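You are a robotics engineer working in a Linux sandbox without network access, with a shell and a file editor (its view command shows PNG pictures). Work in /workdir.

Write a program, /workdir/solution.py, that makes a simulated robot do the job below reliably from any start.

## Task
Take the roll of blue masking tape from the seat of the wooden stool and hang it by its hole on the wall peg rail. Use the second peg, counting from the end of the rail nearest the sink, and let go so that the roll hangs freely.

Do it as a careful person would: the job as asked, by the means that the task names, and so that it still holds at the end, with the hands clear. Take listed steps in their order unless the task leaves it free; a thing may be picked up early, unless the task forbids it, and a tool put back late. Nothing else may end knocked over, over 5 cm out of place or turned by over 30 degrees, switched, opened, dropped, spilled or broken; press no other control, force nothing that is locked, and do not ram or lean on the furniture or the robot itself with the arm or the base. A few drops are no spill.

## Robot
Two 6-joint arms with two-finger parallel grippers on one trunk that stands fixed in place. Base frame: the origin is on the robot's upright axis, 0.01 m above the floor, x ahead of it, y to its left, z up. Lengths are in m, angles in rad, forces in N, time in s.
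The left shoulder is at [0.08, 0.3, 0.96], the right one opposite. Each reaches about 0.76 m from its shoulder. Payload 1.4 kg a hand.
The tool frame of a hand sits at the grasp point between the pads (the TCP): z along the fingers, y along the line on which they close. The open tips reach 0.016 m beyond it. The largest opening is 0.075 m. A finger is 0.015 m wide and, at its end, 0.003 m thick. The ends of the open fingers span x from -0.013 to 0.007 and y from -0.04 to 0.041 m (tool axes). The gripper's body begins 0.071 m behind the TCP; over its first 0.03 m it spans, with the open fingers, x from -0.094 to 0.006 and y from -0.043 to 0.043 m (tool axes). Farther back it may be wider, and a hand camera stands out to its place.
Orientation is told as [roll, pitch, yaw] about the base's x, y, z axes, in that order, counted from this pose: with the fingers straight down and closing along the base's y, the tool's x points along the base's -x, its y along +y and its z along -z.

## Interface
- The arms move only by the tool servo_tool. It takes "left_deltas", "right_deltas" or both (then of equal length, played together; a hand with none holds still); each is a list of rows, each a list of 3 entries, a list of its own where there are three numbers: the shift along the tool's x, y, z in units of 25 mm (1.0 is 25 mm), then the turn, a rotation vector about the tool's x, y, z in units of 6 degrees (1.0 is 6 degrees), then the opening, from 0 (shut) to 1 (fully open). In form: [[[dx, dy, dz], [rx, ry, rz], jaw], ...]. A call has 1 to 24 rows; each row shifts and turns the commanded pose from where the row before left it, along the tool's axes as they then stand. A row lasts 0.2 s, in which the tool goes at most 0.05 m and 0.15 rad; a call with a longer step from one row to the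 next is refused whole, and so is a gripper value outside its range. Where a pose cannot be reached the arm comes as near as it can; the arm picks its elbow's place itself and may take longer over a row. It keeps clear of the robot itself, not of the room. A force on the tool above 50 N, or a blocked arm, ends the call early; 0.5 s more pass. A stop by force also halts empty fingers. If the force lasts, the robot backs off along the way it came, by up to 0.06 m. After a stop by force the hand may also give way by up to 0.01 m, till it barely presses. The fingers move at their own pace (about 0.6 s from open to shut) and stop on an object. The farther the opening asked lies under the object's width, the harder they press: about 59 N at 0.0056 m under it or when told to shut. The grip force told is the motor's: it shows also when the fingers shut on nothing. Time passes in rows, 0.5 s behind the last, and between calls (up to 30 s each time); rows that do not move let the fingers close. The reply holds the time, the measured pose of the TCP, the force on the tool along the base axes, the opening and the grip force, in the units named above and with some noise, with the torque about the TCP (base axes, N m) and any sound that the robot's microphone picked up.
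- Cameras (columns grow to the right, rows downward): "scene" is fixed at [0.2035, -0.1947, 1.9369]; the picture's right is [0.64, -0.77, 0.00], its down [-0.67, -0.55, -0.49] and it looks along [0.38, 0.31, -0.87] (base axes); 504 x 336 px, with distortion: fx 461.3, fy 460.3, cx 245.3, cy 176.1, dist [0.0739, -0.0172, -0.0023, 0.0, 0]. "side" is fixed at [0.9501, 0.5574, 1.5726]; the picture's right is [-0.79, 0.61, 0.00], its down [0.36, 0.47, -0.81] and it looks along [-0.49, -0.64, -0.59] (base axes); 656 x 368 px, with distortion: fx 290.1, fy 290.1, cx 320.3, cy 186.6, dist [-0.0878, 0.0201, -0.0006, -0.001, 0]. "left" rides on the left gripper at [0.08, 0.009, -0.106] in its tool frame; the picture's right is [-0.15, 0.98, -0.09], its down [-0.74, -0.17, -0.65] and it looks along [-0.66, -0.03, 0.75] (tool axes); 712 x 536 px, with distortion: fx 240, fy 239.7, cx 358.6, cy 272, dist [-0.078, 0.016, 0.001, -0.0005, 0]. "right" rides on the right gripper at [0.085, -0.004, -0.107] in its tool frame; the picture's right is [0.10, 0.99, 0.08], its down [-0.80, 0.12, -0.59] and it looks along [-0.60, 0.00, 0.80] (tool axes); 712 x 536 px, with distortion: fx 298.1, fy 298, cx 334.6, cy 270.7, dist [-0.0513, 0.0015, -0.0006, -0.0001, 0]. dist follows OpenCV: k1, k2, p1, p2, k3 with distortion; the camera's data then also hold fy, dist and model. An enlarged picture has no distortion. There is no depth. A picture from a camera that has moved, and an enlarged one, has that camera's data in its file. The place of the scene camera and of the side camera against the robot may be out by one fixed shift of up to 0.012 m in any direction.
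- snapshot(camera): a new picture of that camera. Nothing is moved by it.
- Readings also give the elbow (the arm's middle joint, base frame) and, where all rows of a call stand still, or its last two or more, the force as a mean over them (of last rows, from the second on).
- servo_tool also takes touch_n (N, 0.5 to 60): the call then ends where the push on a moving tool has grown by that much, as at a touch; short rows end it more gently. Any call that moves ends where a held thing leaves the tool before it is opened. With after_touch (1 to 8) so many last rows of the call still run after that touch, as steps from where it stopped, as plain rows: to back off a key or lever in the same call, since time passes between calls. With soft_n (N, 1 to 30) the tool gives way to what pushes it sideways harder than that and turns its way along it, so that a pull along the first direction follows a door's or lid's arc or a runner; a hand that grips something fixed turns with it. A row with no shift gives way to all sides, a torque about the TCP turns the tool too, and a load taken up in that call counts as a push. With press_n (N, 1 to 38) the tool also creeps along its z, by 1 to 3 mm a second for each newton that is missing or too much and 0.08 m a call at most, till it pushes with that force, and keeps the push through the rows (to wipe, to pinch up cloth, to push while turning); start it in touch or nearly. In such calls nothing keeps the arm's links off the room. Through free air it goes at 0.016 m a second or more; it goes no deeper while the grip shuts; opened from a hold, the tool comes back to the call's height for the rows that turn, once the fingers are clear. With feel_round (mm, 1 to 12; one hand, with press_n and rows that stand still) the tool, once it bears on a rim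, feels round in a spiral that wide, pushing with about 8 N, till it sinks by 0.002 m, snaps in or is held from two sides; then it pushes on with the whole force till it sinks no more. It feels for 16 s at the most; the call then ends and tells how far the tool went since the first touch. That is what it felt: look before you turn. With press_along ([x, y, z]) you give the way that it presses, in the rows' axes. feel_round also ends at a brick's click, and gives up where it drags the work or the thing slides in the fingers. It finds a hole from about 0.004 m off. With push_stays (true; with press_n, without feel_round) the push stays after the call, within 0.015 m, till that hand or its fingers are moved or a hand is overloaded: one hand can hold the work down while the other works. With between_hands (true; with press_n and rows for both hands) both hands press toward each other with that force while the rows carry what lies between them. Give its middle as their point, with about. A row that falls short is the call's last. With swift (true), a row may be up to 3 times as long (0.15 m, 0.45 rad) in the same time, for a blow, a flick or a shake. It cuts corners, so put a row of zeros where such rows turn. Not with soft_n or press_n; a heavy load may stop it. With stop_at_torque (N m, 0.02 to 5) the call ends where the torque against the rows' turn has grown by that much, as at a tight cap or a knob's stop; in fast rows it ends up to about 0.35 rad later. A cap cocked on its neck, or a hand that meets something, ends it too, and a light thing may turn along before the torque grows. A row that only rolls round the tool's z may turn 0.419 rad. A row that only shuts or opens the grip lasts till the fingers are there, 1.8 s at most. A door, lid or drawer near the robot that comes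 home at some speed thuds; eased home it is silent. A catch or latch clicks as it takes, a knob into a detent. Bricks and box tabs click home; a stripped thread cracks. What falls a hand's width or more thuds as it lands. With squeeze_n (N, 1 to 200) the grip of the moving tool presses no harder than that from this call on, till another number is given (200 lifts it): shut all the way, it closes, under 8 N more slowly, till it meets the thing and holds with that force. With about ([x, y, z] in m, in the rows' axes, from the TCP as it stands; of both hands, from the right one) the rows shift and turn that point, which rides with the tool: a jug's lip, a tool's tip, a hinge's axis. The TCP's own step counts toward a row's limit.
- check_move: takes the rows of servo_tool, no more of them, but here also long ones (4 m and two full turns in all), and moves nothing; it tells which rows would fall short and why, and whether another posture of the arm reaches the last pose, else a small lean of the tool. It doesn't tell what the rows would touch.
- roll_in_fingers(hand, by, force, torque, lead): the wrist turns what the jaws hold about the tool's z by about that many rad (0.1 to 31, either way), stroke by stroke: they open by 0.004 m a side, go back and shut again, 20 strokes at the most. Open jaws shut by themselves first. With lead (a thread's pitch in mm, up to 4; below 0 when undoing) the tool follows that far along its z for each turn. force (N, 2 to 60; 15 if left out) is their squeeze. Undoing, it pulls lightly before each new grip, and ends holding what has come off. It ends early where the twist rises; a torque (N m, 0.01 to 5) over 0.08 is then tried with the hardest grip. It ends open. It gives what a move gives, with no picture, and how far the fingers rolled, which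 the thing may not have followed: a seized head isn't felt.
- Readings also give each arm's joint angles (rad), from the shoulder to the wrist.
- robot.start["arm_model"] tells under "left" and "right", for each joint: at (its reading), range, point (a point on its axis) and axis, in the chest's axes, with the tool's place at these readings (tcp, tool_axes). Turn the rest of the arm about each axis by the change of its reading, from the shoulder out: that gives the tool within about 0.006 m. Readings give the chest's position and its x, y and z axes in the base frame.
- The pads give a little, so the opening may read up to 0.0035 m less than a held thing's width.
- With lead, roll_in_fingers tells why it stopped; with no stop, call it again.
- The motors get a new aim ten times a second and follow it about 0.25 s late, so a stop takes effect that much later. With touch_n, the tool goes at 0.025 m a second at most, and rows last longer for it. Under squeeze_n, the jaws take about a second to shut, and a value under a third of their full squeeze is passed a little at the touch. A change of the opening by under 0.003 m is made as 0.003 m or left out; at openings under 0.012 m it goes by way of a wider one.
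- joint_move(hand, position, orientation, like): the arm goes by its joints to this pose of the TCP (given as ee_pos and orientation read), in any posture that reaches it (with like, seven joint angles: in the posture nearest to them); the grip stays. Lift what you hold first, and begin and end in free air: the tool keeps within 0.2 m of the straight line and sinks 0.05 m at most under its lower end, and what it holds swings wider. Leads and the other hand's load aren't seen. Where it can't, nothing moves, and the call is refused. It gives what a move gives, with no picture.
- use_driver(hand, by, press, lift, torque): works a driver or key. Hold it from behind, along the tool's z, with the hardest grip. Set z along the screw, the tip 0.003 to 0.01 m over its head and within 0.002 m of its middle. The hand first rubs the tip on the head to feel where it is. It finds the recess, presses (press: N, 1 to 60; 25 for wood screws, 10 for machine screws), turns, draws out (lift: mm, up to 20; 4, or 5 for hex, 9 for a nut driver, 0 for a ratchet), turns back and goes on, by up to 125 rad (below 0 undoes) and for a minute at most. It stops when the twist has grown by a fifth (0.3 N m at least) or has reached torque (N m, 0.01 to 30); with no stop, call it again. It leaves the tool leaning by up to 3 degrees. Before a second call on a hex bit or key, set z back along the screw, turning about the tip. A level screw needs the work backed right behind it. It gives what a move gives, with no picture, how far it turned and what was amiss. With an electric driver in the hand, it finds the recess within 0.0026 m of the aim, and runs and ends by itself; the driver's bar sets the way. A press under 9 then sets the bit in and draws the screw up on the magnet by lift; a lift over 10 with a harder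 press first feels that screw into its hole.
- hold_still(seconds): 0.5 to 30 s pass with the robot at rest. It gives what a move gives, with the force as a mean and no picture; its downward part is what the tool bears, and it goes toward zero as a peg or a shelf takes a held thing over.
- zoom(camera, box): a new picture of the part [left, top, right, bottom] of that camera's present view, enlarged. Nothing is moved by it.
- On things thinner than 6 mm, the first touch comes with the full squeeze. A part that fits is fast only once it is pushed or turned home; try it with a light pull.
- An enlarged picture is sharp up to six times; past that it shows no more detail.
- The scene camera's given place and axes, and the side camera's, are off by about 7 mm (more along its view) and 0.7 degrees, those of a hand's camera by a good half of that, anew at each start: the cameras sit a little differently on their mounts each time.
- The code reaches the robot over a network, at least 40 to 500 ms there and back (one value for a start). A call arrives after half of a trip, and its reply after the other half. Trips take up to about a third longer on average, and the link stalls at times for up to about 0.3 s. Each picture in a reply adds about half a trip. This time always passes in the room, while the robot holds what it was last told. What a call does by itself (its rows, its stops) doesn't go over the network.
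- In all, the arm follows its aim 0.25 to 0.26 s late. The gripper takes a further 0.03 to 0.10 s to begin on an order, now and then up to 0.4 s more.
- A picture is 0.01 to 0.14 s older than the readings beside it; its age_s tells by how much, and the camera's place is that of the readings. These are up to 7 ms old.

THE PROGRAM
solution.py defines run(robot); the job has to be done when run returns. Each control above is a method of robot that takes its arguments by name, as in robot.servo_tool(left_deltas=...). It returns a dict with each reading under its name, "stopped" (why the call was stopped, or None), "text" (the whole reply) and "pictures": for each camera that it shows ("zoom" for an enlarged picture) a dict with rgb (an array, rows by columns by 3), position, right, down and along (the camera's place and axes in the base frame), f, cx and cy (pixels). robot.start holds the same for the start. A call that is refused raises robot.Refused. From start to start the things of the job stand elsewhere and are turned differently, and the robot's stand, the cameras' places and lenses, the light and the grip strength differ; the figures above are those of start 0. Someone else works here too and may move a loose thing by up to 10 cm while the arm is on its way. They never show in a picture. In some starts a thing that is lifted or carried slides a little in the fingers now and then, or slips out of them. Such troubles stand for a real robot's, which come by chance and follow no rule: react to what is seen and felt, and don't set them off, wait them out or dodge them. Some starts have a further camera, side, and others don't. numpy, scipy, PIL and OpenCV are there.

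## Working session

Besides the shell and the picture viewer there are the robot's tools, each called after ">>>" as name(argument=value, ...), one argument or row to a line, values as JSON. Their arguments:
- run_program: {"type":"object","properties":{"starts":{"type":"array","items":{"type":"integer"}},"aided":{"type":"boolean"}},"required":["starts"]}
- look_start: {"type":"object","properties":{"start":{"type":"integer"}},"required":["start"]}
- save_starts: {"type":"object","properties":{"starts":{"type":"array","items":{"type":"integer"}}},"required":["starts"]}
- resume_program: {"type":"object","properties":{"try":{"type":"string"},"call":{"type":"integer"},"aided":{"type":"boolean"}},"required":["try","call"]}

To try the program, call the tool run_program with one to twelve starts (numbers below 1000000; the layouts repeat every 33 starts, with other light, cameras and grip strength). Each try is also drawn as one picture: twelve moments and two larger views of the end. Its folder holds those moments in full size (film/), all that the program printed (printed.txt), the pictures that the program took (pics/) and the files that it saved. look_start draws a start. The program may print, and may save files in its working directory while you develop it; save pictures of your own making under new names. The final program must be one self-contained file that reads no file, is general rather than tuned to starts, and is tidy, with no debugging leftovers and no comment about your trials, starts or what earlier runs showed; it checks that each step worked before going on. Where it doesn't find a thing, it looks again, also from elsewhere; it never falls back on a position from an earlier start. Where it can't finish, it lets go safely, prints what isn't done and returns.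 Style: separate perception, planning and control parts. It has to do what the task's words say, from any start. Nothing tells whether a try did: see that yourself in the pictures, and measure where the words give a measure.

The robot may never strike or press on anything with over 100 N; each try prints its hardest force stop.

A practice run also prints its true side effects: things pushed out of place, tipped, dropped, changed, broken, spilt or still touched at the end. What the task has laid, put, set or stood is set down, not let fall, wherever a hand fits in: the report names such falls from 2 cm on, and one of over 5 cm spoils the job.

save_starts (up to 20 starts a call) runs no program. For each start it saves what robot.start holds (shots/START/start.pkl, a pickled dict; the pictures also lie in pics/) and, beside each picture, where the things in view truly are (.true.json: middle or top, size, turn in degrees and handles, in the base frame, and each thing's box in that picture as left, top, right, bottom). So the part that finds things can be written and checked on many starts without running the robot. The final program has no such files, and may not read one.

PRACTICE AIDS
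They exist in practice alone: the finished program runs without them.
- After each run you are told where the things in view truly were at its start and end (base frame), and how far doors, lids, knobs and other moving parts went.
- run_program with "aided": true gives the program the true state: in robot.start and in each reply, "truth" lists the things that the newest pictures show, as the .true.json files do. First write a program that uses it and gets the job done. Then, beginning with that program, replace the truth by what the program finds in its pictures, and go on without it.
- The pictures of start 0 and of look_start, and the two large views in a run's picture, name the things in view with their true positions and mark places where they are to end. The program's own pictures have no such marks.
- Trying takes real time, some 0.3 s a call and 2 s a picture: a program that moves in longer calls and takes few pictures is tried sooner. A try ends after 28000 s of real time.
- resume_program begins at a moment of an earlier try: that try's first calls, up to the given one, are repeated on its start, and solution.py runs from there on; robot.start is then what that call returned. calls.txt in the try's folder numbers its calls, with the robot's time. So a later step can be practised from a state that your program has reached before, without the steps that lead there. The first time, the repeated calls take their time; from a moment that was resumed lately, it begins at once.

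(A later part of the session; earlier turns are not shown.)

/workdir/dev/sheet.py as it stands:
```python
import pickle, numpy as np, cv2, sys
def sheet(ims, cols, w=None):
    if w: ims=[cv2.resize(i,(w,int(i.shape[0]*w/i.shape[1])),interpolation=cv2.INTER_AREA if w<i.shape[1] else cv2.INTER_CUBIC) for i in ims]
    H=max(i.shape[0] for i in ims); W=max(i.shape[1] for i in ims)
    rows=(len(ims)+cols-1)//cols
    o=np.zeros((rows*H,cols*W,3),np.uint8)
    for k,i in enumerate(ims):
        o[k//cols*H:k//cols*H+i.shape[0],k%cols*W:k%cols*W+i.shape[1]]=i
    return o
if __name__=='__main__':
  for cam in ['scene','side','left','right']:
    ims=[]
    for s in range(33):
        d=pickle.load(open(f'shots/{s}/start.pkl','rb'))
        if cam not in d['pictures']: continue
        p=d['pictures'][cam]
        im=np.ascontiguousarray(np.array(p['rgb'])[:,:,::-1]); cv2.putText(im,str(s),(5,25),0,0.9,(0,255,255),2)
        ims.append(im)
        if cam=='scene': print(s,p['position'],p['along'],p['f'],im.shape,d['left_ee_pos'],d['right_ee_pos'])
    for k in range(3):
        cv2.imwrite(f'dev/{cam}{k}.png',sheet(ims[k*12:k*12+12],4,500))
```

```bash
cd /workdir/dev && cat p1_perc.py
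```

```text
# ----------------------------------------------------------------------------------------------
# Perception
# ----------------------------------------------------------------------------------------------

class Picture:
    """A camera picture with the geometry of its camera."""

    def __init__(self, data):
        self.rgb = np.asarray(data["rgb"], np.float32)
        self.size = np.array(self.rgb.shape[1::-1])
        axes = np.array([data["right"], data["down"], data["along"]], float).T
        self.pose = Pose(np.array(data["position"], float), turn(turn_vector(axes)))
        self.focal = np.array([data["f"], data.get("fy", data["f"])], float)
        self.middle = np.array([data["cx"], data["cy"]], float)
        self.dist = np.array(data.get("dist", np.zeros(5)), float)
        self.hidden = np.zeros(self.rgb.shape[:2], np.uint8)
        self._smooth(0.8)

    def _smooth(self, blur):
        self.log_colour = np.log(cv2.GaussianBlur(self.rgb, (0, 0), blur) + 12)
        self.blueness = self.log_colour @ np.float32([-0.85, -0.15, 1.0])
        slopes = np.dstack([cv2.Sobel(self.log_colour, cv2.CV_32F, 1, 0),
                            cv2.Sobel(self.log_colour, cv2.CV_32F, 0, 1)])
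        grain = max(np.percentile(norm(slopes), 35), 0.02)
        self.slopes = slopes / grain

    def blurred(self, blur):
        other = copy.copy(self)
        other._smooth(blur)
        return other

    def hide(self, solids):
        """Disregard what lies behind these convex solids, each given by its corners."""
        for corners in solids:
            hull = cv2.convexHull(np.int32(np.clip(self.project(corners), -3000, 3000)))
            cv2.fillConvexPoly(self.hidden, hull, 1)

    def taken_from(self, pose):
        other = copy.copy(self)
        other.pose = pose
        return other

    def project(self, points):
        """Pixels of points; those behind or far beside the camera land outside the picture."""
        seen = self.pose.local(points)
        x, y = np.moveaxis(seen[..., :2] / np.maximum(seen[..., 2:], 1e-3), -1, 0)
        k1, k2, p1, p2, k3 = self.dist
        r = np.minimum(x * x + y * y, 5.0)
        gain = 1 + r * (k1 + r * (k2 + r * k3)) + 2 * np.clip(p1 * y + p2 * x, -0.1, 0.1)
        return np.stack([x * gain + p2 * r, y * gain + p1 * r], -1) * self.focal + self.middle

    def rays(self, pixels):
        flat = (np.reshape(pixels, (-1, 1, 2)) - self.middle) / self.focal
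        flat = cv2.undistortPoints(flat, np.eye(3), self.dist)[:, 0]
        return unit(np.c_[flat, np.ones(len(flat))] @ self.pose.axes.T)

    def holds(self, pixels):
        """Whether the picture shows the room at these pixels."""
        inside = np.clip(pixels, 3, self.size - 4)
        column, row = np.moveaxis(inside.astype(int), -1, 0)
        return np.all(inside == pixels, axis=-1) & (self.hidden[row, column] == 0)

    def trace(self, points, tangents):
        """Pixels of an outline, and its unit normals there (to the left of the tangents)."""
        pixels = self.project(points)
        along = unit(self.project(points + 1e-4 * tangents) - pixels)
        return pixels, np.stack([along[..., 1], -along[..., 0]], -1)

    def contrast(self, pixels, directions):
        """Strength of the change of colour along the given directions."""
        both = sample(self.slopes, pixels)
        return norm(both[..., :3] * directions[..., :1] + both[..., 3:] * directions[..., 1:])

    def edge_match(self, pixels, normals):
        """Near 1 on a clear edge with that normal, 0 on average anywhere else."""
        across = self.contrast(pixels, normals) ** 2
        along = self.contrast(pixels, normals[..., ::-1] * [1, -1]) ** 2
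        return self.holds(pixels) * (across - along) / (across + along + 4.0)

    def blue_drop(self, pixels, normals):
        """How much less blue the picture gets along the normals."""
        return (sample(self.blueness, pixels - 1.5 * normals)
                - sample(self.blueness, pixels + 1.5 * normals))


def sample(image, pixels):
    """Values of an image between its pixels."""
    where = [pixels[..., 1], pixels[..., 0]]
    if image.ndim == 2:
        return ndimage.map_coordinates(image, where, order=1, mode="nearest")
    return np.stack([sample(image[..., k], pixels) for k in range(image.shape[2])], -1)


def nearest_edges(strength, pixels, normals, reach):
    """Pixels of the strongest edge within reach along each normal, and its strength."""
    offsets = np.linspace(-reach, reach, 2 * int(3 * reach) + 1)
    probes = pixels[:, None] + offsets[:, None] * normals[:, None]
    values = strength(probes, np.broadcast_to(normals[:, None], probes.shape))
    peaks = np.zeros_like(values)
    inner = values[:, 1:-1]
    peaks[:, 1:-1] = inner * ((inner >= values[:, :-2]) & (inner >= values[:, 2:]))
    best = np.argmax(peaks * np.exp(-(offsets / reach) ** 2), axis=1)
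    rows = np.arange(len(pixels))
    return probes[rows, best], peaks[rows, best]


def fit_outline(draw, strength, least, start, spread, reaches):
    """Parameters that lay an outline on a picture's edges.

    draw(parameters) gives the outline's pixels, normals and visibility. Edges weaker than
    least are ignored, and spread tells how far from zero each parameter is expected to lie.
    """
    best = np.array(start, float)
    for reach in reaches:
        pixels, normals, visible = draw(best)
        edges, values = nearest_edges(strength, pixels, normals, reach)
        use = visible & (values > least)
        gaps = np.sum((edges - pixels) * normals, -1)[use]
        effect = np.stack([np.sum((draw(best + step)[0] - pixels) * normals, -1)[use] / 1e-3
                           for step in 1e-3 * np.diag(spread)], -1)
        change = np.zeros(len(best))
        for _ in range(6):
            weights = 1 / (1 + ((gaps - effect @ change) / (0.25 * reach)) ** 2)
            change = np.linalg.solve(effect.T * weights @ effect + 4 * np.eye(len(best)),
                                     effect.T * weights @ gaps - 4 * best / spread)
        best = best + change * spread
    return best


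@dataclass(frozen=True)
class Rail:
    """The peg rail: its frame (see the rail axes above) and its scale."""
    pose: Pose
    scale: float

    def point(self, local):
        return self.pose.point(self.scale * np.asarray(local))

    def on_peg(self, peg, distance):
        return self.point(peg * PEG_PITCH * X + distance * PEG_AXIS)

    def carried_by(self, pose):
        return replace(self, pose=pose @ self.pose)

    def renumbered(self, first):
        """The same line of pegs, beginning at the place that is now numbered first."""
        return replace(self, pose=Pose(self.on_peg(first, 0.0), self.pose.axes))

    def _draw(self, picture, points, tangents, visible):
        pixels, normals = picture.trace(self.point(points), tangents @ self.pose.axes.T)
        return pixels, normals, visible & picture.holds(pixels)

    def draw_pegs(self, picture, pegs):
        """Pixels, normals and visibility of the pegs' outlines, a row for each peg."""
        eye = self.pose.local(picture.pose.pos) / self.scale
        roots = np.array(pegs)[:, None, None] * PEG_PITCH * X
        knobs = roots + KNOB_AT * PEG_AXIS
        sight = unit(knobs - eye)
        across = unit(np.cross(sight, PEG_AXIS))
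        outward = np.cross(across, sight)
        angles = np.linspace(-2.1, 2.1, 12)[:, None]
        stations = np.tile(np.linspace(0.008, 0.05, 6), 2)[:, None]
        sides = np.repeat([-1, 1], 6)[:, None]
        knob = knobs + KNOB_RADIUS * (np.cos(angles) * outward + np.sin(angles) * across)
        shaft = roots + stations * PEG_AXIS + sides * SHAFT_RADIUS * across
        tangents = [np.cos(angles) * across - np.sin(angles) * outward,
                    np.broadcast_to(PEG_AXIS, shaft.shape)]
        clear_of_knob = norm(np.cross(shaft - knobs, sight)) > 1.1 * KNOB_RADIUS
        return self._draw(picture, np.hstack([knob, shaft]), np.hstack(tangents),
                          np.hstack([np.ones_like(clear_of_knob), clear_of_knob]))

    def draw_board(self, picture, pegs):
        """The same for the upper and lower outline of the board around each peg."""
        eye = self.pose.local(picture.pose.pos) / self.scale
        sides = np.repeat([-1, 1], 6)[:, None]
        along = np.array(pegs)[:, None, None] + np.tile(np.linspace(-0.4, 0.4, 6), 2)[:, None]
        points = (along * PEG_PITCH * X + sides * BOARD_HALF_HEIGHT * Z
                  + (sides * eye[2] > BOARD_HALF_HEIGHT) * BOARD_DEPTH * Y)
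        return self._draw(picture, points, np.broadcast_to(X, points.shape), True)

    def draw(self, picture, pegs=range(PEG_COUNT)):
        """Pegs and board as one outline."""
        parts = zip(self.draw_pegs(picture, pegs), self.draw_board(picture, pegs))
        return [np.concatenate(np.hstack(part)) for part in parts]

    def evidence(self, picture, pegs):
        """For each place, how much the picture speaks for (+) or against (-) a peg there."""
        pixels, normals, visible = self.draw(picture, pegs)
        votes = visible * (picture.edge_match(pixels, normals) - 0.25)
        return votes.reshape(len(pegs), -1).mean(axis=1)

    def end_evidence(self, picture):
        """The same for the board's ending just before the first peg."""
        points = np.linspace(-0.85, 0.85, 12)[:, None] * BOARD_HALF_HEIGHT * Z - BOARD_OVERHANG * X
        pixels, normals, visible = self._draw(picture, points, Z, True)
        return 0.5 * np.mean(visible * (picture.edge_match(pixels, normals) - 0.25))


def bright_spots(picture, count=160):
    """Pixels of the clearest bright spots of about a knob's size."""
    size = KNOB_RADIUS * picture.focal[0] / max(1.2 * (picture.pose.pos[2] - PEG_HEIGHT), 0.7)
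    smooth = cv2.GaussianBlur(picture.log_colour.mean(axis=2), (0, 0), 0.6 * size)
    xx, xy, yy = (cv2.Sobel(smooth, cv2.CV_32F, 2 - k, k) for k in range(3))
    bulge = -(xx + yy) / 2 - 0.8 * np.hypot((xx - yy) / 2, xy)
    rows, columns = np.nonzero(bulge == ndimage.maximum_filter(bulge, int(2 * size) + 1))
    best = np.argsort(-bulge[rows, columns])[:count]
    return np.c_[columns[best], rows[best]].astype(float)


def rails_through_spots(picture):
    """Every rail that has two bright spots as neighbouring knobs and faces the robot."""
    eye = picture.pose.pos
    rays = picture.rays(bright_spots(picture))
    rays = rays[rays[:, 2] < -0.1]
    knob = KNOB_AT * PEG_AXIS
    for a, b in itertools.permutations(rays / -rays[:, 2:], 2):
        drop = PEG_PITCH / np.hypot(*(b - a)[:2])
        scale = eye[2] / (PEG_HEIGHT + knob[2] + drop)
        if SCALE_RANGE[0] < scale < SCALE_RANGE[1]:
            axes = turn(np.arctan2(b[1] - a[1], b[0] - a[0]) * Z)
            pose = Pose(eye + scale * (drop * a - axes @ knob), axes)
            if pose.local(np.zeros(3))[1] < -0.2:
                yield Rail(pose, scale)


def best_shift(picture, outline, reach, step=1.0):
    """The shift in pixels that lays an outline best on the picture's edges."""
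    pixels, normals, visible = outline
    offsets = np.arange(-int(reach / step), int(reach / step) + 1) * step
    shifts = np.stack(np.meshgrid(offsets, offsets), -1).reshape(-1, 2)
    match = picture.edge_match(pixels[visible] + shifts[:, None], normals[visible])
    return shifts[np.argmax(match.sum(axis=1) - norm(shifts) / reach)]


def fit_rail(picture, guess, pegs):
    """The level rail near the guess that fits a fixed camera's picture best."""
    eye = picture.pose.pos
    origin = picture.project(guess.pose.pos) + best_shift(picture, guess.draw(picture, pegs), 6)

    def varied(p):
        scale = guess.scale + p[3]
        sight = picture.rays(origin + p[:2])[0]
        root = eye + sight * (PEG_HEIGHT * scale - eye[2]) / min(sight[2], -0.05)
        return Rail(Pose(root, turn(p[2] * Z) @ guess.pose.axes), scale)

    return varied(fit_outline(lambda p: varied(p).draw(picture, pegs), picture.contrast, 2.0,
                              np.zeros(4), np.array([10, 10, 0.1, 0.05]), (4, 3, 2)))


def find_peg_line(picture):
    """The row of pegs in a fixed camera's picture, numbered from any of them, or None."""
    near, places = range(-1, 3), range(1 - PEG_COUNT, PEG_COUNT)
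    guesses = sorted(rails_through_spots(picture),
                     key=lambda rail: -np.maximum(rail.evidence(picture, near), -0.15).sum())
    best, most = None, 0.7
    for rail in guesses[:10]:
        for pegs in range(2), near, places:
            rail = fit_rail(picture, rail, pegs)
        support = np.maximum(rail.evidence(picture, places), 0).sum()
        if support > most and SCALE_RANGE[0] < rail.scale < SCALE_RANGE[1]:
            best, most = rail, support
    return best


def count_pegs(rail, pictures):
    """The rail numbered from its sink end, and by how much that count beats any other."""
    places = range(-PEG_COUNT, 2 * PEG_COUNT)
    pegs = sum(rail.evidence(picture, places) for picture in pictures)
    totals = np.convolve(pegs, np.ones(PEG_COUNT), "valid")
    totals += [sum(rail.renumbered(first).end_evidence(picture) for picture in pictures)
               for first in places[:len(totals)]]
    second, best = np.argsort(totals + 1e-3 * np.arange(len(totals)))[-2:]
    return rail.renumbered(places[best]), totals[best] - totals[second]


@dataclass(frozen=True)
class Roll:
    """The roll of tape: its middle, the direction of its hole and its outer radius."""
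    centre: np.ndarray
    axis: np.ndarray
    radius: float

    @property
    def half_width(self):
        return HALF_WIDTH_SHARE * self.radius

    def ring(self, share, count):
        """Points round the roll's middle, at that share of its radius."""
        return self.centre + share * self.radius * circle(count) @ turn_between(Z, self.axis).T

    def carried_by(self, pose):
        return Roll(pose.point(self.centre), pose.axes @ self.axis, self.radius)

    def draw(self, picture):
        """Pixels, outward normals and visibility of the outline of the blue part."""
        to_eye = picture.pose.pos - self.centre
        face = self.axis * np.copysign(1, to_eye @ self.axis)
        aside = to_eye - (to_eye @ face) * face
        near, across = unit(aside), np.cross(face, unit(aside))
        flank = np.arccos(self.radius / max(norm(aside), self.radius))
        angles = np.r_[np.linspace(-flank, flank, 22)[1:-1],
                       np.linspace(flank, 2 * np.pi - flank, 42)[1:-1],
                       np.linspace(0, 2 * np.pi, 49)[1:]][:, None]
        share, level, sense = np.repeat([[1, -1, -1], [1, 1, -1], [CORE_SHARE, 1, 1]],
                                        [20, 40, 48], axis=0).T[..., None]
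        radial = np.cos(angles) * near + np.sin(angles) * across
        points = self.centre + share * self.radius * radial + level * self.half_width * face
        pixels, normals = picture.trace(points, sense * np.cross(face, radial))
        return pixels, normals, picture.holds(pixels) & ((level[:, 0] > 0) | (flank > 0.5))

    def match(self, picture):
        """The share of the outline at which the picture shows the edge of something blue."""
        pixels, normals, visible = self.draw(picture)
        return np.sum(visible & (picture.blue_drop(pixels, normals) > 0.15)) / max(visible.sum(), 80)


def fit_roll(picture, guess, wobble):
    """The roll near the guess that fits the picture best; its axis may turn by about wobble."""
    def varied(p):
        return Roll(guess.centre + p[:3], turn(p[3:]) @ guess.axis, guess.radius)

    size = min(guess.radius * picture.focal[0] / norm(guess.centre - picture.pose.pos), 150)
    reaches = np.maximum(size * np.array([0.2, 0.14, 0.1, 0.06, 0.04, 0.02]), 2)
    return varied(fit_outline(lambda p: varied(p).draw(picture), picture.blue_drop, 0.12,
                              np.zeros(6), np.repeat([0.5 * guess.radius, wobble], 3), reaches))


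def blue_patches(picture):
    """Outlines of the largest blue patches, at several degrees of blue."""
    blueness = cv2.GaussianBlur(picture.blueness, (0, 0), 1.0)
    plain, bluest = np.median(blueness), np.sort(blueness, axis=None)[-40]
    for share in 0.75, 0.55, 0.35:
        mask = np.uint8(blueness > plain + share * (bluest - plain))
        outlines, _ = cv2.findContours(mask, cv2.RETR_EXTERNAL, cv2.CHAIN_APPROX_NONE)
        for outline in sorted(outlines, key=cv2.contourArea)[-4:]:
            if cv2.contourArea(outline) > 20:
                yield outline[:, 0].astype(float)


def find_roll(picture, like, wobble, plausible):
    """The best fit of a roll that has the radius and about the axis of the given one, or None."""
    eye = picture.pose.pos
    plane = Pose(like.centre, turn_between(Z, like.axis))
    best, most = None, 0.45
    for patch in blue_patches(picture):
        rays = picture.rays(patch)
        depths = (like.centre - eye) @ like.axis / (rays @ like.axis)
        if depths.min() <= 0:
            continue
        flat = plane.local(eye + depths[:, None] * rays)[:, :2] / like.radius
        middle, size = cv2.minEnclosingCircle(np.float32(flat))
        if not 0.4 < size < 1.8:
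            continue
        sight = plane.point(like.radius * np.r_[middle, 0]) - eye
        for centre in eye + sight, eye + sight / size:
            roll = fit_roll(picture, replace(like, centre=centre), wobble)
            if plausible(roll) and roll.match(picture) > most:
                best, most = roll, roll.match(picture)
    return best and fit_roll(picture, best, wobble)


def find_seat(picture, near, reach, scale):
    """The middle of the stool's seat, within reach of the given point and at its height."""
    rim, coarse = circle(60), picture.blurred(2.0)
    offsets = np.arange(-reach, reach, 0.01)
    middles = near + np.stack(np.meshgrid(offsets, offsets, 0), -1).reshape(-1, 3)
    outlines = coarse.trace(middles[:, None] + SEAT_RADIUS * scale * rim, np.cross(Z, rim))
    return middles[np.argmax(coarse.edge_match(*outlines).sum(axis=1))]


def hand_solids(opening, roll):
    """Convex solids in tool axes that cover what a hand's camera sees of the hand and the roll."""
    def slab(xs, ys, z):
        return list(itertools.product(xs, ys, [z]))

    solids = [slab((-0.1, 0.012), (-0.06, 0.06), -0.06) + slab((-0.1, 0.01), (-0.06, 0.06), -0.15)]
    for side in -1, 1:
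        solids.append(slab((-0.016, 0.011), side * (opening / 2 + np.array([-0.005, 0.008])), 0.02)
                      + slab((-0.08, -0.005), side * (opening / 2 + np.array([-0.005, 0.046])), -0.065))
    rims = np.array([roll.ring(share, 24) + level * roll.half_width * roll.axis
                     for share in (HOLE_SHARE - 0.04, 1.04) for level in (-1.05, 1.05)])
    solids += [np.vstack([rims[:, k - 1], rims[:, k]]) for k in range(24)]
    return [np.array(solid) for solid in solids]


def locate_camera(picture, rail, shift, wobble):
    """The picture with the camera's pose at which the rail fits it best, and how well it fits.

    The given pose may be out by about shift and wobble.
    """
    places = range(-1, PEG_COUNT)
    spread = np.repeat([shift, wobble], 3)

    def moved(view, step):
        return view.taken_from(view.pose.nudged(step))

    def support(view, step):
        return np.maximum(rail.evidence(moved(view, step), places), 0).sum()

    def fitted(view, step, reaches):
        pegs = np.array(places)[rail.evidence(moved(view, step), places) > -0.1]
        return fit_outline(lambda p: rail.draw(moved(view, p), np.union1d(pegs, TARGET_PEG)),
                           view.contrast, 2.0, step, spread, reaches)

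    coarse = picture.blurred(2.5)
    steps = np.random.default_rng(0).normal(size=(1200, 6)) * spread
    steps = [np.zeros(6)] + sorted(steps, key=lambda step: -support(coarse, step))[:12]
    steps = [fitted(picture, fitted(coarse, step, (14, 10, 7)), (6, 4, 3, 2)) for step in steps]
    best = max(steps, key=lambda step: support(picture, step) - 0.003 * norm(step / spread) ** 2)
    return moved(picture, best), support(picture, best)
```

```bash
cd /workdir/dev && cat p3_plan.py
```

```text
# ----------------------------------------------------------------------------------------------
# Planning
# ----------------------------------------------------------------------------------------------

FULL_OPENING = 0.075
GRASP_OPENING = 0.062
RELEASE_OPENING = 0.05
PINCH = np.array([-0.003, 0.0, 0.006])  # middle of the part of the pads that holds the roll
TIP_GAP = 0.004                         # fingertips above the seat at the grasp
HANG_AT = 0.034                         # the roll's middle, along the peg from the board
FACE_DOWN = np.diag([-1.0, 1.0, -1.0])
FACE_WALL = np.array([-Z, -X, Y]).T


def angle_about(axis, a, b):
    """The turn about the axis that brings direction a nearest to direction b."""
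    return np.arctan2(np.cross(a, b) @ axis, np.sum(a * b, -1) - (a @ axis) * (b @ axis))


def spun(axis, angle, v):
    """Vectors turned about one axis by as many angles."""
    angle, along = angle[..., None], np.multiply.outer(v @ axis, axis)
    return along + np.cos(angle) * (v - along) + np.sin(angle) * np.cross(axis, v)


def shortfall(value, least, ample):
    """A cost that is 0 where the value is ample, rises to 1 at the least and is infinite below."""
    return np.where(value > least, np.clip((ample - value) / (ample - least), 0, 1) ** 2, np.inf)


def hand_balls(opening, roll=None):
    """Balls (x, y, z, radius) in tool axes that cover the hand and the roll that it holds."""
    balls = [[x, y, -0.087, 0.02] for x in (-0.078, -0.044, -0.01) for y in (-0.028, 0.028)]
    balls += [[-0.044, 0, -0.125, 0.036], [0.085, 0, -0.11, 0.025], [0.04, 0, -0.115, 0.012]]
    for side in -1, 1:
        for heel in -0.03, -0.06:
            balls += list(np.linspace([-0.004, side * (opening / 2 + 0.003), 0.006, 0.006],
                                      [heel, side * (opening / 2 + 0.02), -0.055, 0.021], 4))
    if roll:
        balls += [[*point, 1.2 * roll.half_width] for point in roll.ring(0.83, 10)]
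    return np.array(balls)


class Arm:
    """Kinematics of one arm; all methods take and give stacks."""

    def __init__(self, start, side):
        model = start["arm_model"][side]
        chest = Pose(np.array(start["chest position"]), np.array(start["chest axes"]).T)
        self.real_joints = norm(np.array(model["axis"])) > 0.5
        self.at = np.array(model["at"])[self.real_joints]
        self.low, self.high = np.array(model["range"])[self.real_joints].T
        self.low[2] = max(self.low[2], 0.3)  # a straight elbow leaves nothing for corrections
        self.points = chest.point(np.array(model["point"])[self.real_joints])
        self.axes = unit(np.array(model["axis"])[self.real_joints] @ chest.axes.T)
        self.tool = chest @ Pose(np.array(model["tcp"]),
                                 turn(turn_vector(np.transpose(model["tool_axes"]))))
        self.wrist = self.points[5] + (self.points[4] - self.points[5]) @ self.axes[5] * self.axes[5]

    def forward(self, joints):
        """The tool's poses, and a point on each joint's axis."""
        moved, points = Pose(np.zeros((len(joints), 3)), np.eye(3)), []
        for point, axis, angle in zip(self.points, self.axes, (joints - self.at).T):
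            points.append(moved.point(point))
            axes = moved.axes @ turn(angle[:, None] * axis)
            moved = Pose(points[-1] - axes @ point, axes)
        return moved @ self.tool, points

    def inverse(self, poses):
        """Joint angles for the tool's poses, elbow up; slack() tells whether they exist."""
        base, shoulder, elbow, forearm_end = self.points[:4]
        swing_axis, pitch_axis, _, _, yaw_axis, roll_axis = self.axes
        motion = poses @ self.tool.inverse()
        wrist = motion.point(self.wrist) - base
        swing = angle_about(swing_axis, self.wrist - base, wrist)
        wrist, pointing, sideways = (spun(swing_axis, -swing, v) for v in
                                     (wrist, motion.axes @ roll_axis, motion.axes @ yaw_axis))
        pitch = angle_about(pitch_axis, roll_axis, pointing)
        span = base + wrist + spun(pitch_axis, pitch, forearm_end - self.wrist) - shoulder
        upper, fore = elbow - shoulder, forearm_end - elbow
        cosine = (norm(span) ** 2 - upper @ upper - fore @ fore) / (2 * norm(upper) * norm(fore))
        bend = np.arccos(np.clip(cosine, -1, 1)) - angle_about(pitch_axis, upper, fore)
        lift = angle_about(pitch_axis, upper + spun(pitch_axis, bend, fore), span)
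        yaw = angle_about(yaw_axis, roll_axis, spun(pitch_axis, -pitch, pointing))
        sideways = spun(yaw_axis, -yaw, spun(pitch_axis, -pitch, sideways))
        joints = self.at + np.stack([swing, lift, bend, pitch - lift - bend, yaw,
                                     angle_about(roll_axis, yaw_axis, sideways)], -1)
        middle = (self.low + self.high) / 2
        return (joints - middle + np.pi) % (2 * np.pi) - np.pi + middle

    def slack(self, joints):
        """How far the nearest joint is from its end."""
        return np.minimum(joints - self.low, self.high - joints).min(axis=-1)

    def balls(self, joints, hand):
        """Middles and radii of balls that cover the arm with the given hand."""
        tool, (_, shoulder, elbow, forearm_end, motor, _) = self.forward(joints)
        wrist = tool.point(self.tool.local(self.wrist))
        links = [*np.linspace(shoulder, elbow, 5)[1:], *np.linspace(elbow, forearm_end, 5)[1:],
                 wrist, wrist + 1.5 * (motor - wrist)]
        middles = np.hstack([np.stack(links, 1), tool[:, None].point(hand[:, :3])])
        return middles, np.r_[np.full(len(links), 0.048), hand[:, 3]]


def box_distance(points, low, high):
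    outside = np.maximum(np.array(low) - points, points - np.array(high))
    return norm(np.maximum(outside, 0)) + np.minimum(outside.max(axis=-1), 0)


@dataclass(frozen=True)
class Room:
    """What an arm keeps clear of. The ground past the rail's sink end is left alone."""
    rail: Rail
    seat: np.ndarray
    other_arm: tuple = None

    def board_distance(self, points):
        local = self.rail.pose.local(points) / self.rail.scale
        board = box_distance(local, [-BOARD_OVERHANG, 0, -BOARD_HALF_HEIGHT],
                             [PEG_COUNT * PEG_PITCH, 1, BOARD_HALF_HEIGHT])
        return self.rail.scale * np.minimum(board, BOARD_DEPTH - local[..., 1])

    def clearance(self, middles, radii):
        """The least distance between each set of balls and anything else."""
        local = self.rail.pose.local(middles) / self.rail.scale
        peg = np.clip(np.round(local[..., :1] / PEG_PITCH), 0, PEG_COUNT - 1)
        from_root = local - peg * PEG_PITCH * X
        from_peg = from_root - np.clip(from_root @ PEG_AXIS, 0, KNOB_AT)[..., None] * PEG_AXIS
        from_seat = middles - self.seat
        distances = [
            self.board_distance(middles),
            self.rail.scale * (norm(from_peg) - KNOB_RADIUS),
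            self.rail.scale * box_distance(local, [-9, -0.75, -9], [-0.3, 9, 9]),
            np.maximum(norm(from_seat[..., :2]) - 1.2 * SEAT_RADIUS, from_seat[..., 2]),
            box_distance(middles, [-0.15, -0.42, 0], [0.14, 0.42, 0.9]),  # trunk
            box_distance(middles, [-0.2, -0.12, 0], [0.06, 0.12, 1.7]),   # mast and head
        ]
        if self.other_arm:
            others, sizes = self.other_arm
            distances.append((cdist(middles.reshape(-1, 3), others[0]) - sizes)
                             .min(axis=1).reshape(middles.shape[:-1]) - 0.02)
        return (np.min(distances, axis=0) - radii).min(axis=-1)


def plan_path(arm, room, hand, start, goal):
    """Joint angles along a short and clear way from start to goal."""
    def along(corners):
        legs = [np.linspace(a, b, int(np.abs(b - a).max() / 0.04) + 2)[1:]
                for a, b in zip(corners, corners[1:])]
        return np.vstack([start, *legs])

    def spare_room(path):
        clear = room.clearance(*arm.balls(path, hand))
        wanted = np.minimum(clear[0] + 0.04 * norm(path - start), clear[-1] + 0.04 * norm(path - goal))
        return (clear - np.minimum(wanted - 0.003, 0.055)).min()

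    chance = np.random.default_rng(0)
    thirds = np.linspace(start, goal, 4)[1:3]
    noise = chance.normal(size=(600, 1, 6)) + 0.6 * chance.normal(size=(600, 2, 6))
    detours = np.clip(thirds + np.linspace(0, 0.7, 600)[:, None, None] * noise,
                      np.minimum(arm.low + 0.15, thirds), np.maximum(arm.high - 0.15, thirds))
    best, most = None, -0.025
    for corners in sorted(([start, *via, goal] for via in detours),
                          key=lambda corners: norm(np.diff(corners, axis=0)).sum()):
        path = along(corners)
        spare = spare_room(path)
        if spare >= 0:
            return path
        if spare > most:
            best, most = path, spare
    if best is None:
        raise Trouble("the arm has no clear way")
    return best


@dataclass(frozen=True)
class Grip:
    """How a hand holds the roll: the roll's frame in tool axes, with z away from the hand."""
    frame: Pose
    radius: float

    @classmethod
    def pinching(cls, radius, side, lean):
        """The wall between the pads, the hole to that side of them, the fingers leaning so far."""
        tips = 0.01 * np.cos(lean) + 0.008 * abs(np.sin(lean))
        pinch = [0, -side * radius * (1 + HOLE_SHARE) / 2, HALF_WIDTH_SHARE * radius - TIP_GAP - tips]
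        axes = turn(-lean * Y)
        return cls(Pose(PINCH - axes @ pinch, axes), radius)

    @property
    def roll(self):
        return Roll(self.frame.pos, self.frame.axes[:, 2], self.radius)

    def holding(self, roll):
        """This grip, corrected to where the roll is seen in tool axes."""
        axes = turn_between(self.frame.axes[:, 2], roll.axis) @ self.frame.axes
        return Grip(Pose(roll.centre, axes), roll.radius)

    def tool_at(self, centres, axes):
        return Pose(centres, axes) @ self.frame.inverse()


def grasp_options(arm, room, grip, roll, headings=None):
    """Tool poses that hold the lying roll with this grip, all round it, and their costs."""
    if headings is None:
        headings = np.radians(np.arange(0, 360, 6))
    axes = turn_between(-Z, roll.axis) @ turn(headings[:, None] * Z) @ FACE_DOWN
    poses = grip.tool_at(roll.centre, axes)
    down, above = arm.inverse(poses), arm.inverse(poses.shifted(0.08 * Z))
    middles, radii = arm.balls(down, hand_balls(GRASP_OPENING))
    clear = room.clearance(middles[:, radii > 0.015], radii[radii > 0.015])
    slack = np.minimum(arm.slack(down), arm.slack(above))
    return poses, 3 * shortfall(slack, 0.03, 0.5) + 2 * shortfall(clear, 0.004, 0.025)


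def hanging_route(rail, grip, axes):
    """Tool poses with the hole before the knob, round the knob, round the shaft and on it."""
    into = axes[..., 2]
    up = unit(rail.pose.axes[:, 2] - (into @ rail.pose.axes[:, 2])[..., None] * into)
    to_fingers = axes @ unit(grip.frame.local(PINCH) * [1, 1, 0])
    knob, shaft = rail.on_peg(TARGET_PEG, KNOB_AT), rail.on_peg(TARGET_PEG, HANG_AT)
    slant = np.abs(up @ rail.pose.axes @ PEG_AXIS)[..., None]
    play = HOLE_SHARE * grip.radius - SHAFT_RADIUS * rail.scale - slant * grip.roll.half_width
    centres = (knob + 0.009 * to_fingers - 0.05 * into, knob + 0.009 * to_fingers,
               shaft + 0.014 * to_fingers, shaft - play * up)
    return [grip.tool_at(centre, axes) for centre in centres]


def hanging_options(arm, room, grip):
    """Ways to turn the held roll in front of the peg (as its axes), and their costs."""
    rail = room.rail
    tilts = np.radians([(pitch, 0, yaw) for pitch in range(-7, 22, 7) for yaw in range(-21, 22, 7)])
    clock = turn(np.radians(np.arange(0, 360, 8))[:, None] * Z)
    axes = (rail.pose.axes @ turn(tilts)[:, None] @ FACE_WALL @ clock).reshape(-1, 3, 3)
    slack = np.min([arm.slack(arm.inverse(poses)) for poses in hanging_route(rail, grip, axes)], 0)
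    axes, slack = axes[slack > 0], slack[slack > 0]
    if not len(axes):
        return np.eye(3)[None], np.array([np.inf])
    _, _, over, rest = hanging_route(rail, grip, axes)
    wall = (1 - HOLE_SHARE) * grip.radius
    hand_clear = np.minimum(
        room.clearance(*arm.balls(arm.inverse(over), hand_balls(wall))),
        room.clearance(*arm.balls(arm.inverse(rest), hand_balls(RELEASE_OPENING))))
    rim = grip.roll.ring(1.0, 16) + grip.roll.half_width * grip.roll.axis
    roll_clear = np.min([room.board_distance(poses[:, None].point(rim)) for poses in (over, rest)], (0, 2))
    askew = 1 + axes[..., 2] @ rail.pose.axes @ PEG_AXIS
    fingers_high = 1 + unit(rest.point(PINCH) - rest.point(grip.frame.pos))[:, 2]
    return axes, (3 * shortfall(slack, 0, 0.4) + 2 * shortfall(hand_clear, 0.002, 0.02)
                  + 2 * shortfall(roll_clear, 0, 0.018) + 15 * askew + fingers_high)


def rate_grips(arm, room, radius):
    """The grips with which this arm can hang the roll, each with its cost."""
    rated = []
    for side, lean in itertools.product((1, -1), np.radians(np.arange(-24, 41, 8))):
        grip = Grip.pinching(radius, side, lean)
        cost = hanging_options(arm, room, grip)[1].min() + 3 * lean ** 2
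        if np.isfinite(cost):
            rated.append((grip, cost))
    return rated


def viewpoints(arm, room, grip, picture, camera, front, wanted):
    """Joint angles near the front pose, best first, from which the hand sees the rail well.

    The picture tells what the hand and the roll hide, camera is its pose in tool axes, and
    wanted weighs the places on the rail, beginning with the one before the first peg.
    """
    rail = room.rail
    steps = np.random.default_rng(0).uniform([-0.12, -0.14, -0.06, -0.2, -0.5, -0.6],
                                             [0.08, -0.04, 0.04, 0.2, 0.5, 0.6], (500, 6))
    poses = Pose(front.pos + steps[:, :3] @ rail.pose.axes.T,
                 turn(steps[:, 3:] @ rail.pose.axes.T) @ front.axes)
    joints = arm.inverse(poses)
    clear = room.clearance(*arm.balls(joints, hand_balls(0.02, grip.roll)))
    costs = (0.5 * shortfall(arm.slack(joints), 0.03, 0.25) + shortfall(clear, 0.035, 0.065)
             + norm(steps * [2, 1, 2, 0.4, 0.4, 0.4]))
    usable = np.flatnonzero(np.isfinite(costs))
    for k in usable:
        visible = rail.draw(picture.taken_from(poses[k] @ camera), range(-1, len(wanted) - 1))[2]
        costs[k] -= visible.reshape(len(wanted), -1).mean(axis=1) @ wanted
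    return joints[usable[np.argsort(costs[usable])]]


def out_of_the_way(arm, room, hand, joints):
    """Joint angles near the present ones that leave ample room to everything."""
    noise = np.random.default_rng(0).normal(size=(1200, 6)) * [1, 0.6, 0.6, 0.5, 0.2, 0.2]
    options = joints + np.linspace(0, 0.9, len(noise))[:, None] * noise
    options = options[arm.slack(options) >= min(arm.slack(joints), 0.15)]
    clear = room.clearance(*arm.balls(options, hand))
    return options[np.argmin(norm(options - joints) + 30 * np.maximum(0.07 - clear, 0))]
```

```bash
cd /workdir/dev && cat p4_ctl.py exp1.py build.sh common.py v_run.py
```

```text
# ----------------------------------------------------------------------------------------------
# Control
# ----------------------------------------------------------------------------------------------

class Link:
    """The robot, with its latest readings."""

    def __init__(self, robot):
        self.robot = robot
        self.readings = dict(robot.start)

    def call(self, control, **arguments):
        try:
            reply = getattr(self.robot, control)(**arguments)
        except self.robot.Refused as refusal:
            raise Trouble(f"{control} was refused: {refusal}") from refusal
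        self.readings.update(reply)
        return reply

    def picture(self, camera):
        return Picture(self.call("snapshot", camera=camera)["pictures"][camera])

    def close_up(self, camera, point, reach):
        """An enlarged picture of what lies within reach of a point, from a fixed camera."""
        whole = Picture(self.robot.start["pictures"][camera])
        half = max(reach * whole.focal[0] / norm(point - whole.pose.pos), 20)
        middle = np.clip(whole.project(point), 0, whole.size)
        box = np.clip([middle - half, middle + half], 0, whole.size).astype(int).ravel().tolist()
        return Picture(self.call("zoom", camera=camera, box=box)["pictures"]["zoom"])


class Hand:
    """One arm with its gripper. It remembers its aim, which the soft joints trail."""

    def __init__(self, link, side):
        self.link, self.side = link, side
        self.arm = Arm(link.robot.start, side)
        self.aim = self.pose
        self.jaw = self.width
        self.grip = None
        self.camera = self.pose.inverse() @ Picture(link.robot.start["pictures"][side]).pose

    def reading(self, name):
        return np.array(self.link.readings[f"{self.side}_{name}"], float)

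    @property
    def pose(self):
        axes = Rotation.from_euler("xyz", self.reading("orientation")).as_matrix() @ FACE_DOWN
        return Pose(self.reading("ee_pos"), axes)

    @property
    def joints(self):
        return self.reading("joint angles")[self.arm.real_joints]

    @property
    def width(self):
        return float(self.reading("gripper_width"))

    @property
    def shape(self):
        return hand_balls(self.width, self.grip and self.grip.roll)

    def balls(self):
        return self.arm.balls(self.joints[None], self.shape)

    def look(self):
        return self.link.picture(self.side).taken_from(self.pose @ self.camera)

    def _play(self, poses, **options):
        """Aim at each pose in turn, a row for each. Tells whether all rows were played."""
        jaw = min(self.jaw / FULL_OPENING, 1.0)
        for first in range(0, len(poses), 24):
            part = [self.aim, *poses[first:first + 24]]
            steps = [a.inverse() @ b for a, b in zip(part, part[1:])]
            rows = [[(step.pos / 0.025).tolist(), (turn_vector(step.axes) / np.radians(6)).tolist(), jaw]
                    for step in steps]
            reply = self.link.call("servo_tool", **{f"{self.side}_deltas": rows}, **options)
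            self.aim = self.pose if reply["stopped"] else part[-1]
            if self.grip and self.width < 0.006:
                self.grip = None
                raise Trouble("the roll slipped out of the fingers")
            if reply["stopped"]:
                return False
        return True

    def set_jaw(self, width):
        self.jaw = width
        self._play([self.aim] * 3)

    def glide(self, aim, speed, **options):
        """Move the aim along a straight line, at speed metres a second."""
        step = self.aim.step_to(aim)
        rows = int(max(norm(step[:3]) / (0.2 * speed), norm(step[3:]) / 0.08)) + 1
        return self._play([self.aim.nudged(step * (k + 1) / rows) for k in range(rows)], **options)

    def move_to(self, goal, speed=0.08, tolerance=0.002, **options):
        """Go straight to a pose, making up for the joints' lag. Tells whether nothing stopped it."""
        for _ in range(4):
            lead = np.clip(self.pose.step_to(self.aim), *np.outer([-1, 1], np.repeat([0.02, 0.08], 3)))
            if not self.glide(goal.nudged(lead), speed, **options):
                return False
            if norm(goal.pos - self.pose.pos) < tolerance:
                break
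        return True

    def travel(self, room, goal):
        """Go to these joint angles by a clear way."""
        poses = self.arm.forward(plan_path(self.arm, room, self.shape, self.joints, goal))[0]
        kept = [poses[0]]
        for k in range(1, len(poses.pos)):
            step = kept[-1].step_to(poses[k])
            if norm(step[:3]) > 0.035 or norm(step[3:]) > 0.13:
                kept.append(poses[k - 1])
        if not self._play(kept + [poses[-1]]):
            raise Trouble(f"the {self.side} arm was stopped on its way")


import pickle, json
class Rec:
    def __init__(s,robot): s.r=robot; s.start=robot.start; s.Refused=robot.Refused; s.calls=[]
    def __getattr__(s,n):
        def f(**k):
            rep=getattr(s.r,n)(**k)
            s.calls.append((n,k,{**rep,'pictures':{c:{**p,'rgb':cv2.imencode('.png',np.asarray(p['rgb']))[1]} for c,p in rep['pictures'].items()}}))
            if rep['stopped']: log('STOP',rep['stopped'])
            return rep
        return f
def log(*a): print(len(REC.calls),*a,file=LOG,flush=True)
def run(robot):
    global REC,LOG
    np.set_printoptions(precision=4,suppress=True,linewidth=200)
    LOG=open('log.txt','w'); REC=Rec(robot); marks=[]
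    try: exp(REC,marks)
    finally: pickle.dump({'start':robot.start,'calls':REC.calls,'marks':marks},open('rec.pkl','wb'))
def exp(robot,marks):
    link=Link(robot); hands=[Hand(link,s) for s in ('left','right')]
    TT={}
    def tru():
        TT.update({t['name']:t for t in link.readings['truth']}); return TT
    T=tru(); t=T['second peg rail hook']; sc=(t['top'][2]-T['masking tape']['centre'][2])/0.563; ax=turn(np.radians(t['yaw'])*Z)
    rail=Rail(Pose(np.array(t['top'])-sc*ax@(PEG_PITCH*X+0.0335*PEG_AXIS),ax),sc)
    roll=Roll(np.array(T['masking tape']['centre']),-Z,ROLL_RADIUS*sc); c0=roll.centre
    seat=find_seat(Picture(robot.start['pictures']['scene']),roll.centre-roll.half_width*Z,0.15,sc); log('seat',seat,T.get('bar stool'))
    room=Room(rail,seat); best=None
    for h in hands:
        for g,c in rate_grips(h.arm,room,roll.radius):
            P,k=grasp_options(h.arm,room,g,roll)
            if best is None or c+k.min()<best[0]: best=(c+k.min(),h,g,P[k.argmin()],np.radians([6.*k.argmin()]))
    c,h,g,P,head=best; o=[x for x in hands if x is not h][0]; log('plan',h.side,c,np.degrees(turn_vector(g.frame.axes)),g.frame.pos)
    m,r=h.arm.balls(np.array([h.arm.inverse(P.shifted(z*Z)) for z in (0,0.1)]),h.shape)
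    q=out_of_the_way(o.arm,replace(room,other_arm=(m.reshape(1,-1,3),np.tile(r,2))),o.shape,o.joints)
    if norm(q-o.joints)>0.1: log('park',q-o.joints); o.travel(replace(room,other_arm=h.balls()),q)
    room=replace(room,other_arm=o.balls()); h.jaw=GRASP_OPENING
    h.travel(room,h.arm.inverse(P.shifted(0.1*Z))); log('lag',h.pose.step_to(h.aim),'fk',h.pose.step_to(h.arm.forward(h.joints[None])[0][0]))
    for z in (0.045,0.04,0,None):
        if z is None: link.close_up('scene',roll.centre,0.07); link.close_up('side',roll.centre,0.07)
        pic=h.look(); marks.append(('pick',len(REC.calls))); roll=find_roll(pic,roll,0.07,lambda r:True)
        log('roll err',roll.centre-tru()['masking tape']['centre'],np.degrees(roll.axis[:2]),roll.match(pic),'moved',tru()['masking tape']['centre']-c0)
        P=grasp_options(h.arm,room,g,roll,head)[0][0]
        if z is not None: h.move_to(P.shifted(-z*roll.axis),0.05); log('at',h.pose.step_to(P),h.reading('contact_force'))
    h.set_jaw(0); log('width',h.width,h.reading('grip_force')); h.grip=g
    def inhand():
        pic=h.look(); marks.append(('held',len(REC.calls))); r=find_roll(pic,h.grip.roll.carried_by(h.pose),0.3,lambda r:True); loc=r.carried_by(h.pose.inverse()); h.grip=h.grip.holding(loc)
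        T=tru()['masking tape']
        log('inhand',loc.centre-g.frame.pos,np.degrees(g.frame.axes.T@loc.axis)[:2].round(1),round(r.match(pic),2),'err',r.centre-T['centre'],'tilt',T['tilt'],np.degrees(np.arccos(abs(r.axis[2]))).round(1),h.width)
        pic.hide([h.pose.point(s) for s in hand_solids(h.width,loc)]); return pic
    inhand(); h.move_to(P.shifted(0.07*Z),tolerance=0.02); pic=inhand(); link.close_up('scene',h.pose.pos,0.09); link.close_up('side',h.pose.pos,0.09)
    A,k=hanging_options(h.arm,room,h.grip); log('hang cost',k.min()); route=hanging_route(rail,h.grip,A[k.argmin()])
    h.travel(room,viewpoints(h.arm,room,h.grip,pic,h.camera,route[0],np.array([1,1,1,1,.5]))[0])
    D=Pose(np.zeros(3),np.eye(3))
    for i,stage in enumerate((0,0,1,2,3,None)):
        pic=inhand(); rp,sup=locate_camera(pic.taken_from(D.inverse()@pic.pose),rail,*((0.015,0.05) if i==0 else (0.006,0.02)))
        D=pic.pose@rp.pose.inverse(); rr=rail.carried_by(D)
        est=rr.pose.local(h.pose.point(h.grip.frame.pos)); tr=rail.pose.local(np.array(tru()['masking tape']['centre']))
        log(' rail',round(sup,2),rr.on_peg(1,.04)-rail.on_peg(1,.04),np.degrees(turn_vector(D.axes)).round(1),'REL ERR',est-tr,'true',tr-sc*(PEG_PITCH*X+HANG_AT*PEG_AXIS),h.reading('contact_force'))
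        if i in(1,4): link.close_up('scene',rail.on_peg(1,0.06),0.13)
        if i==0:
            A,k=hanging_options(h.arm,replace(room,rail=rr),h.grip); log('hang cost',k.min()); a=rr.pose.axes.T@A[k.argmin()]
            if not np.isfinite(k.min()): return
        if stage is not None:
            G=hanging_route(rr,h.grip,rr.pose.axes@a)[stage]; h.move_to(G,0.05); log(' at',h.pose.step_to(G)[:3],h.arm.slack(h.joints))
    G=h.grip; h.grip=None; h.set_jaw(RELEASE_OPENING); h.look(); log('released',rail.pose.local(np.array(tru()['masking tape']['centre']))-sc*(PEG_PITCH*X+HANG_AT*PEG_AXIS))
    h.glide(h.aim.shifted(-0.09*(rr.pose.axes@a)[:,2]),0.05); h.look(); link.close_up('scene',rail.on_peg(1,0.06),0.13)
    log('end',rail.pose.local(np.array(tru()['masking tape']['centre']))-sc*(PEG_PITCH*X+HANG_AT*PEG_AXIS),tru()['masking tape']['tilt'])
#!/bin/bash
cd /workdir/dev; cat $(ls p[0-9]_*.py) > core.py
if [ "$1" = dbg ]; then cat core.py dbg.py > ../solution.py; elif [ "$1" = final ]; then cp core.py ../solution.py; elif [ -n "$1" ]; then cat core.py $@ > ../solution.py; fi
import json,glob,pickle,numpy as np,cv2
from sheet import sheet
np.set_printoptions(precision=4,suppress=True,linewidth=200)
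def load(s): return pickle.load(open(f'/workdir/shots/{s}/start.pkl','rb'))
def truth(s):
    T={}
    for f in glob.glob(f'/workdir/shots/{s}/pics/*.true.json'):
        for t in json.load(open(f))['things']: T[t['name']]=t
    return T
def starts(): return sorted(int(p.split('/')[-1]) for p in glob.glob('/workdir/shots/*'))
def bgr(p): return np.ascontiguousarray(np.array(p['rgb'])[:,:,::-1])
def true_rail(T):
    import core as C
    t=T['second peg rail hook']; sc=(t['top'][2]-T['masking tape']['centre'][2])/0.563
    ax=C.turn(np.radians(t['yaw'])*C.Z)
    return C.Rail(C.Pose(np.array(t['top'])-sc*ax@(C.PEG_PITCH*C.X+0.0335*C.PEG_AXIS),ax),sc)
def overlay(pic,draws,k=1):
    im=cv2.resize(np.ascontiguousarray(pic.rgb[:,:,::-1]).astype(np.uint8),None,fx=k,fy=k,interpolation=cv2.INTER_CUBIC)
    for (px,n,v),col in zip(draws,[(0,255,0),(0,0,255),(255,255,0),(0,255,255)]):
        for q in px[v]: cv2.circle(im,tuple(np.round(((q+.5)*k-.5)*16).astype(int)),14,col,-1,cv2.LINE_AA,4)
    return im
def label(im,t): cv2.putText(im,str(t),(5,22),0,0.7,(0,255,255),2); return im
class Run:
    def __init__(s,name):
        s.dir=glob.glob(f'/workdir/runs/{name}')[0]; s.d=pickle.load(open(s.dir+'/rec.pkl','rb')); s.calls=s.d['calls']; s.start=s.d['start']
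    def pic(s,n):
        import core as C
        (c,p),=s.calls[n-1][2]['pictures'].items()
        return C.Picture({**p,'rgb':cv2.imdecode(p['rgb'],1)})
    def cam(s,n): return ''.join(s.calls[n-1][2]['pictures'])
    def readings(s,n):
        r=dict(s.start)
        for c in s.calls[:n]: r.update(c[2])
        return r
    def truth(s,n):
        T={t['name']:t for t in s.start['truth']}
        for c in s.calls[:n]: T.update({t['name']:t for t in c[2]['truth']})
        return T
    def pose(s,n,side):
        import core as C
        r=s.readings(n); return C.Pose(np.array(r[side+'_ee_pos']),C.Rotation.from_euler('xyz',r[side+'_orientation']).as_matrix()@C.FACE_DOWN)
from common import *; import sys
ims=[]
for a in sys.argv[2:]:
    name,ns=a.split(':'); r=Run(name)
    for n in map(int,ns.split(',')): ims.append(label(overlay(r.pic(n),[]),f'{name} {n}'))
cv2.imwrite('a.png',sheet(ims,4 if len(ims)!=6 else 3,int(sys.argv[1])))
```

```bash
cd /workdir && ls runs/ && ls runs/007*/ && cat runs/007*_1/log.txt 2>/dev/null | head -40; ls start0/pics
```

```text
004_start0
004_start4
005_start0
006_start0
006_start1
006_start21
007_start0
007_start1
007_start21
runs/007_start0/:
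calls.txt
film
film.png
log.txt
pics
printed.txt
rec.pkl
solution.py

runs/007_start1/:
calls.txt
film
film.png
log.txt
pics
printed.txt
rec.pkl
solution.py

runs/007_start21/:
calls.txt
film
film.png
log.txt
pics
printed.txt
rec.pkl
solution.py
000_left.json
000_left.png
000_right.json
000_right.png
000_scene.json
000_scene.png
000_side.json
000_side.png
```

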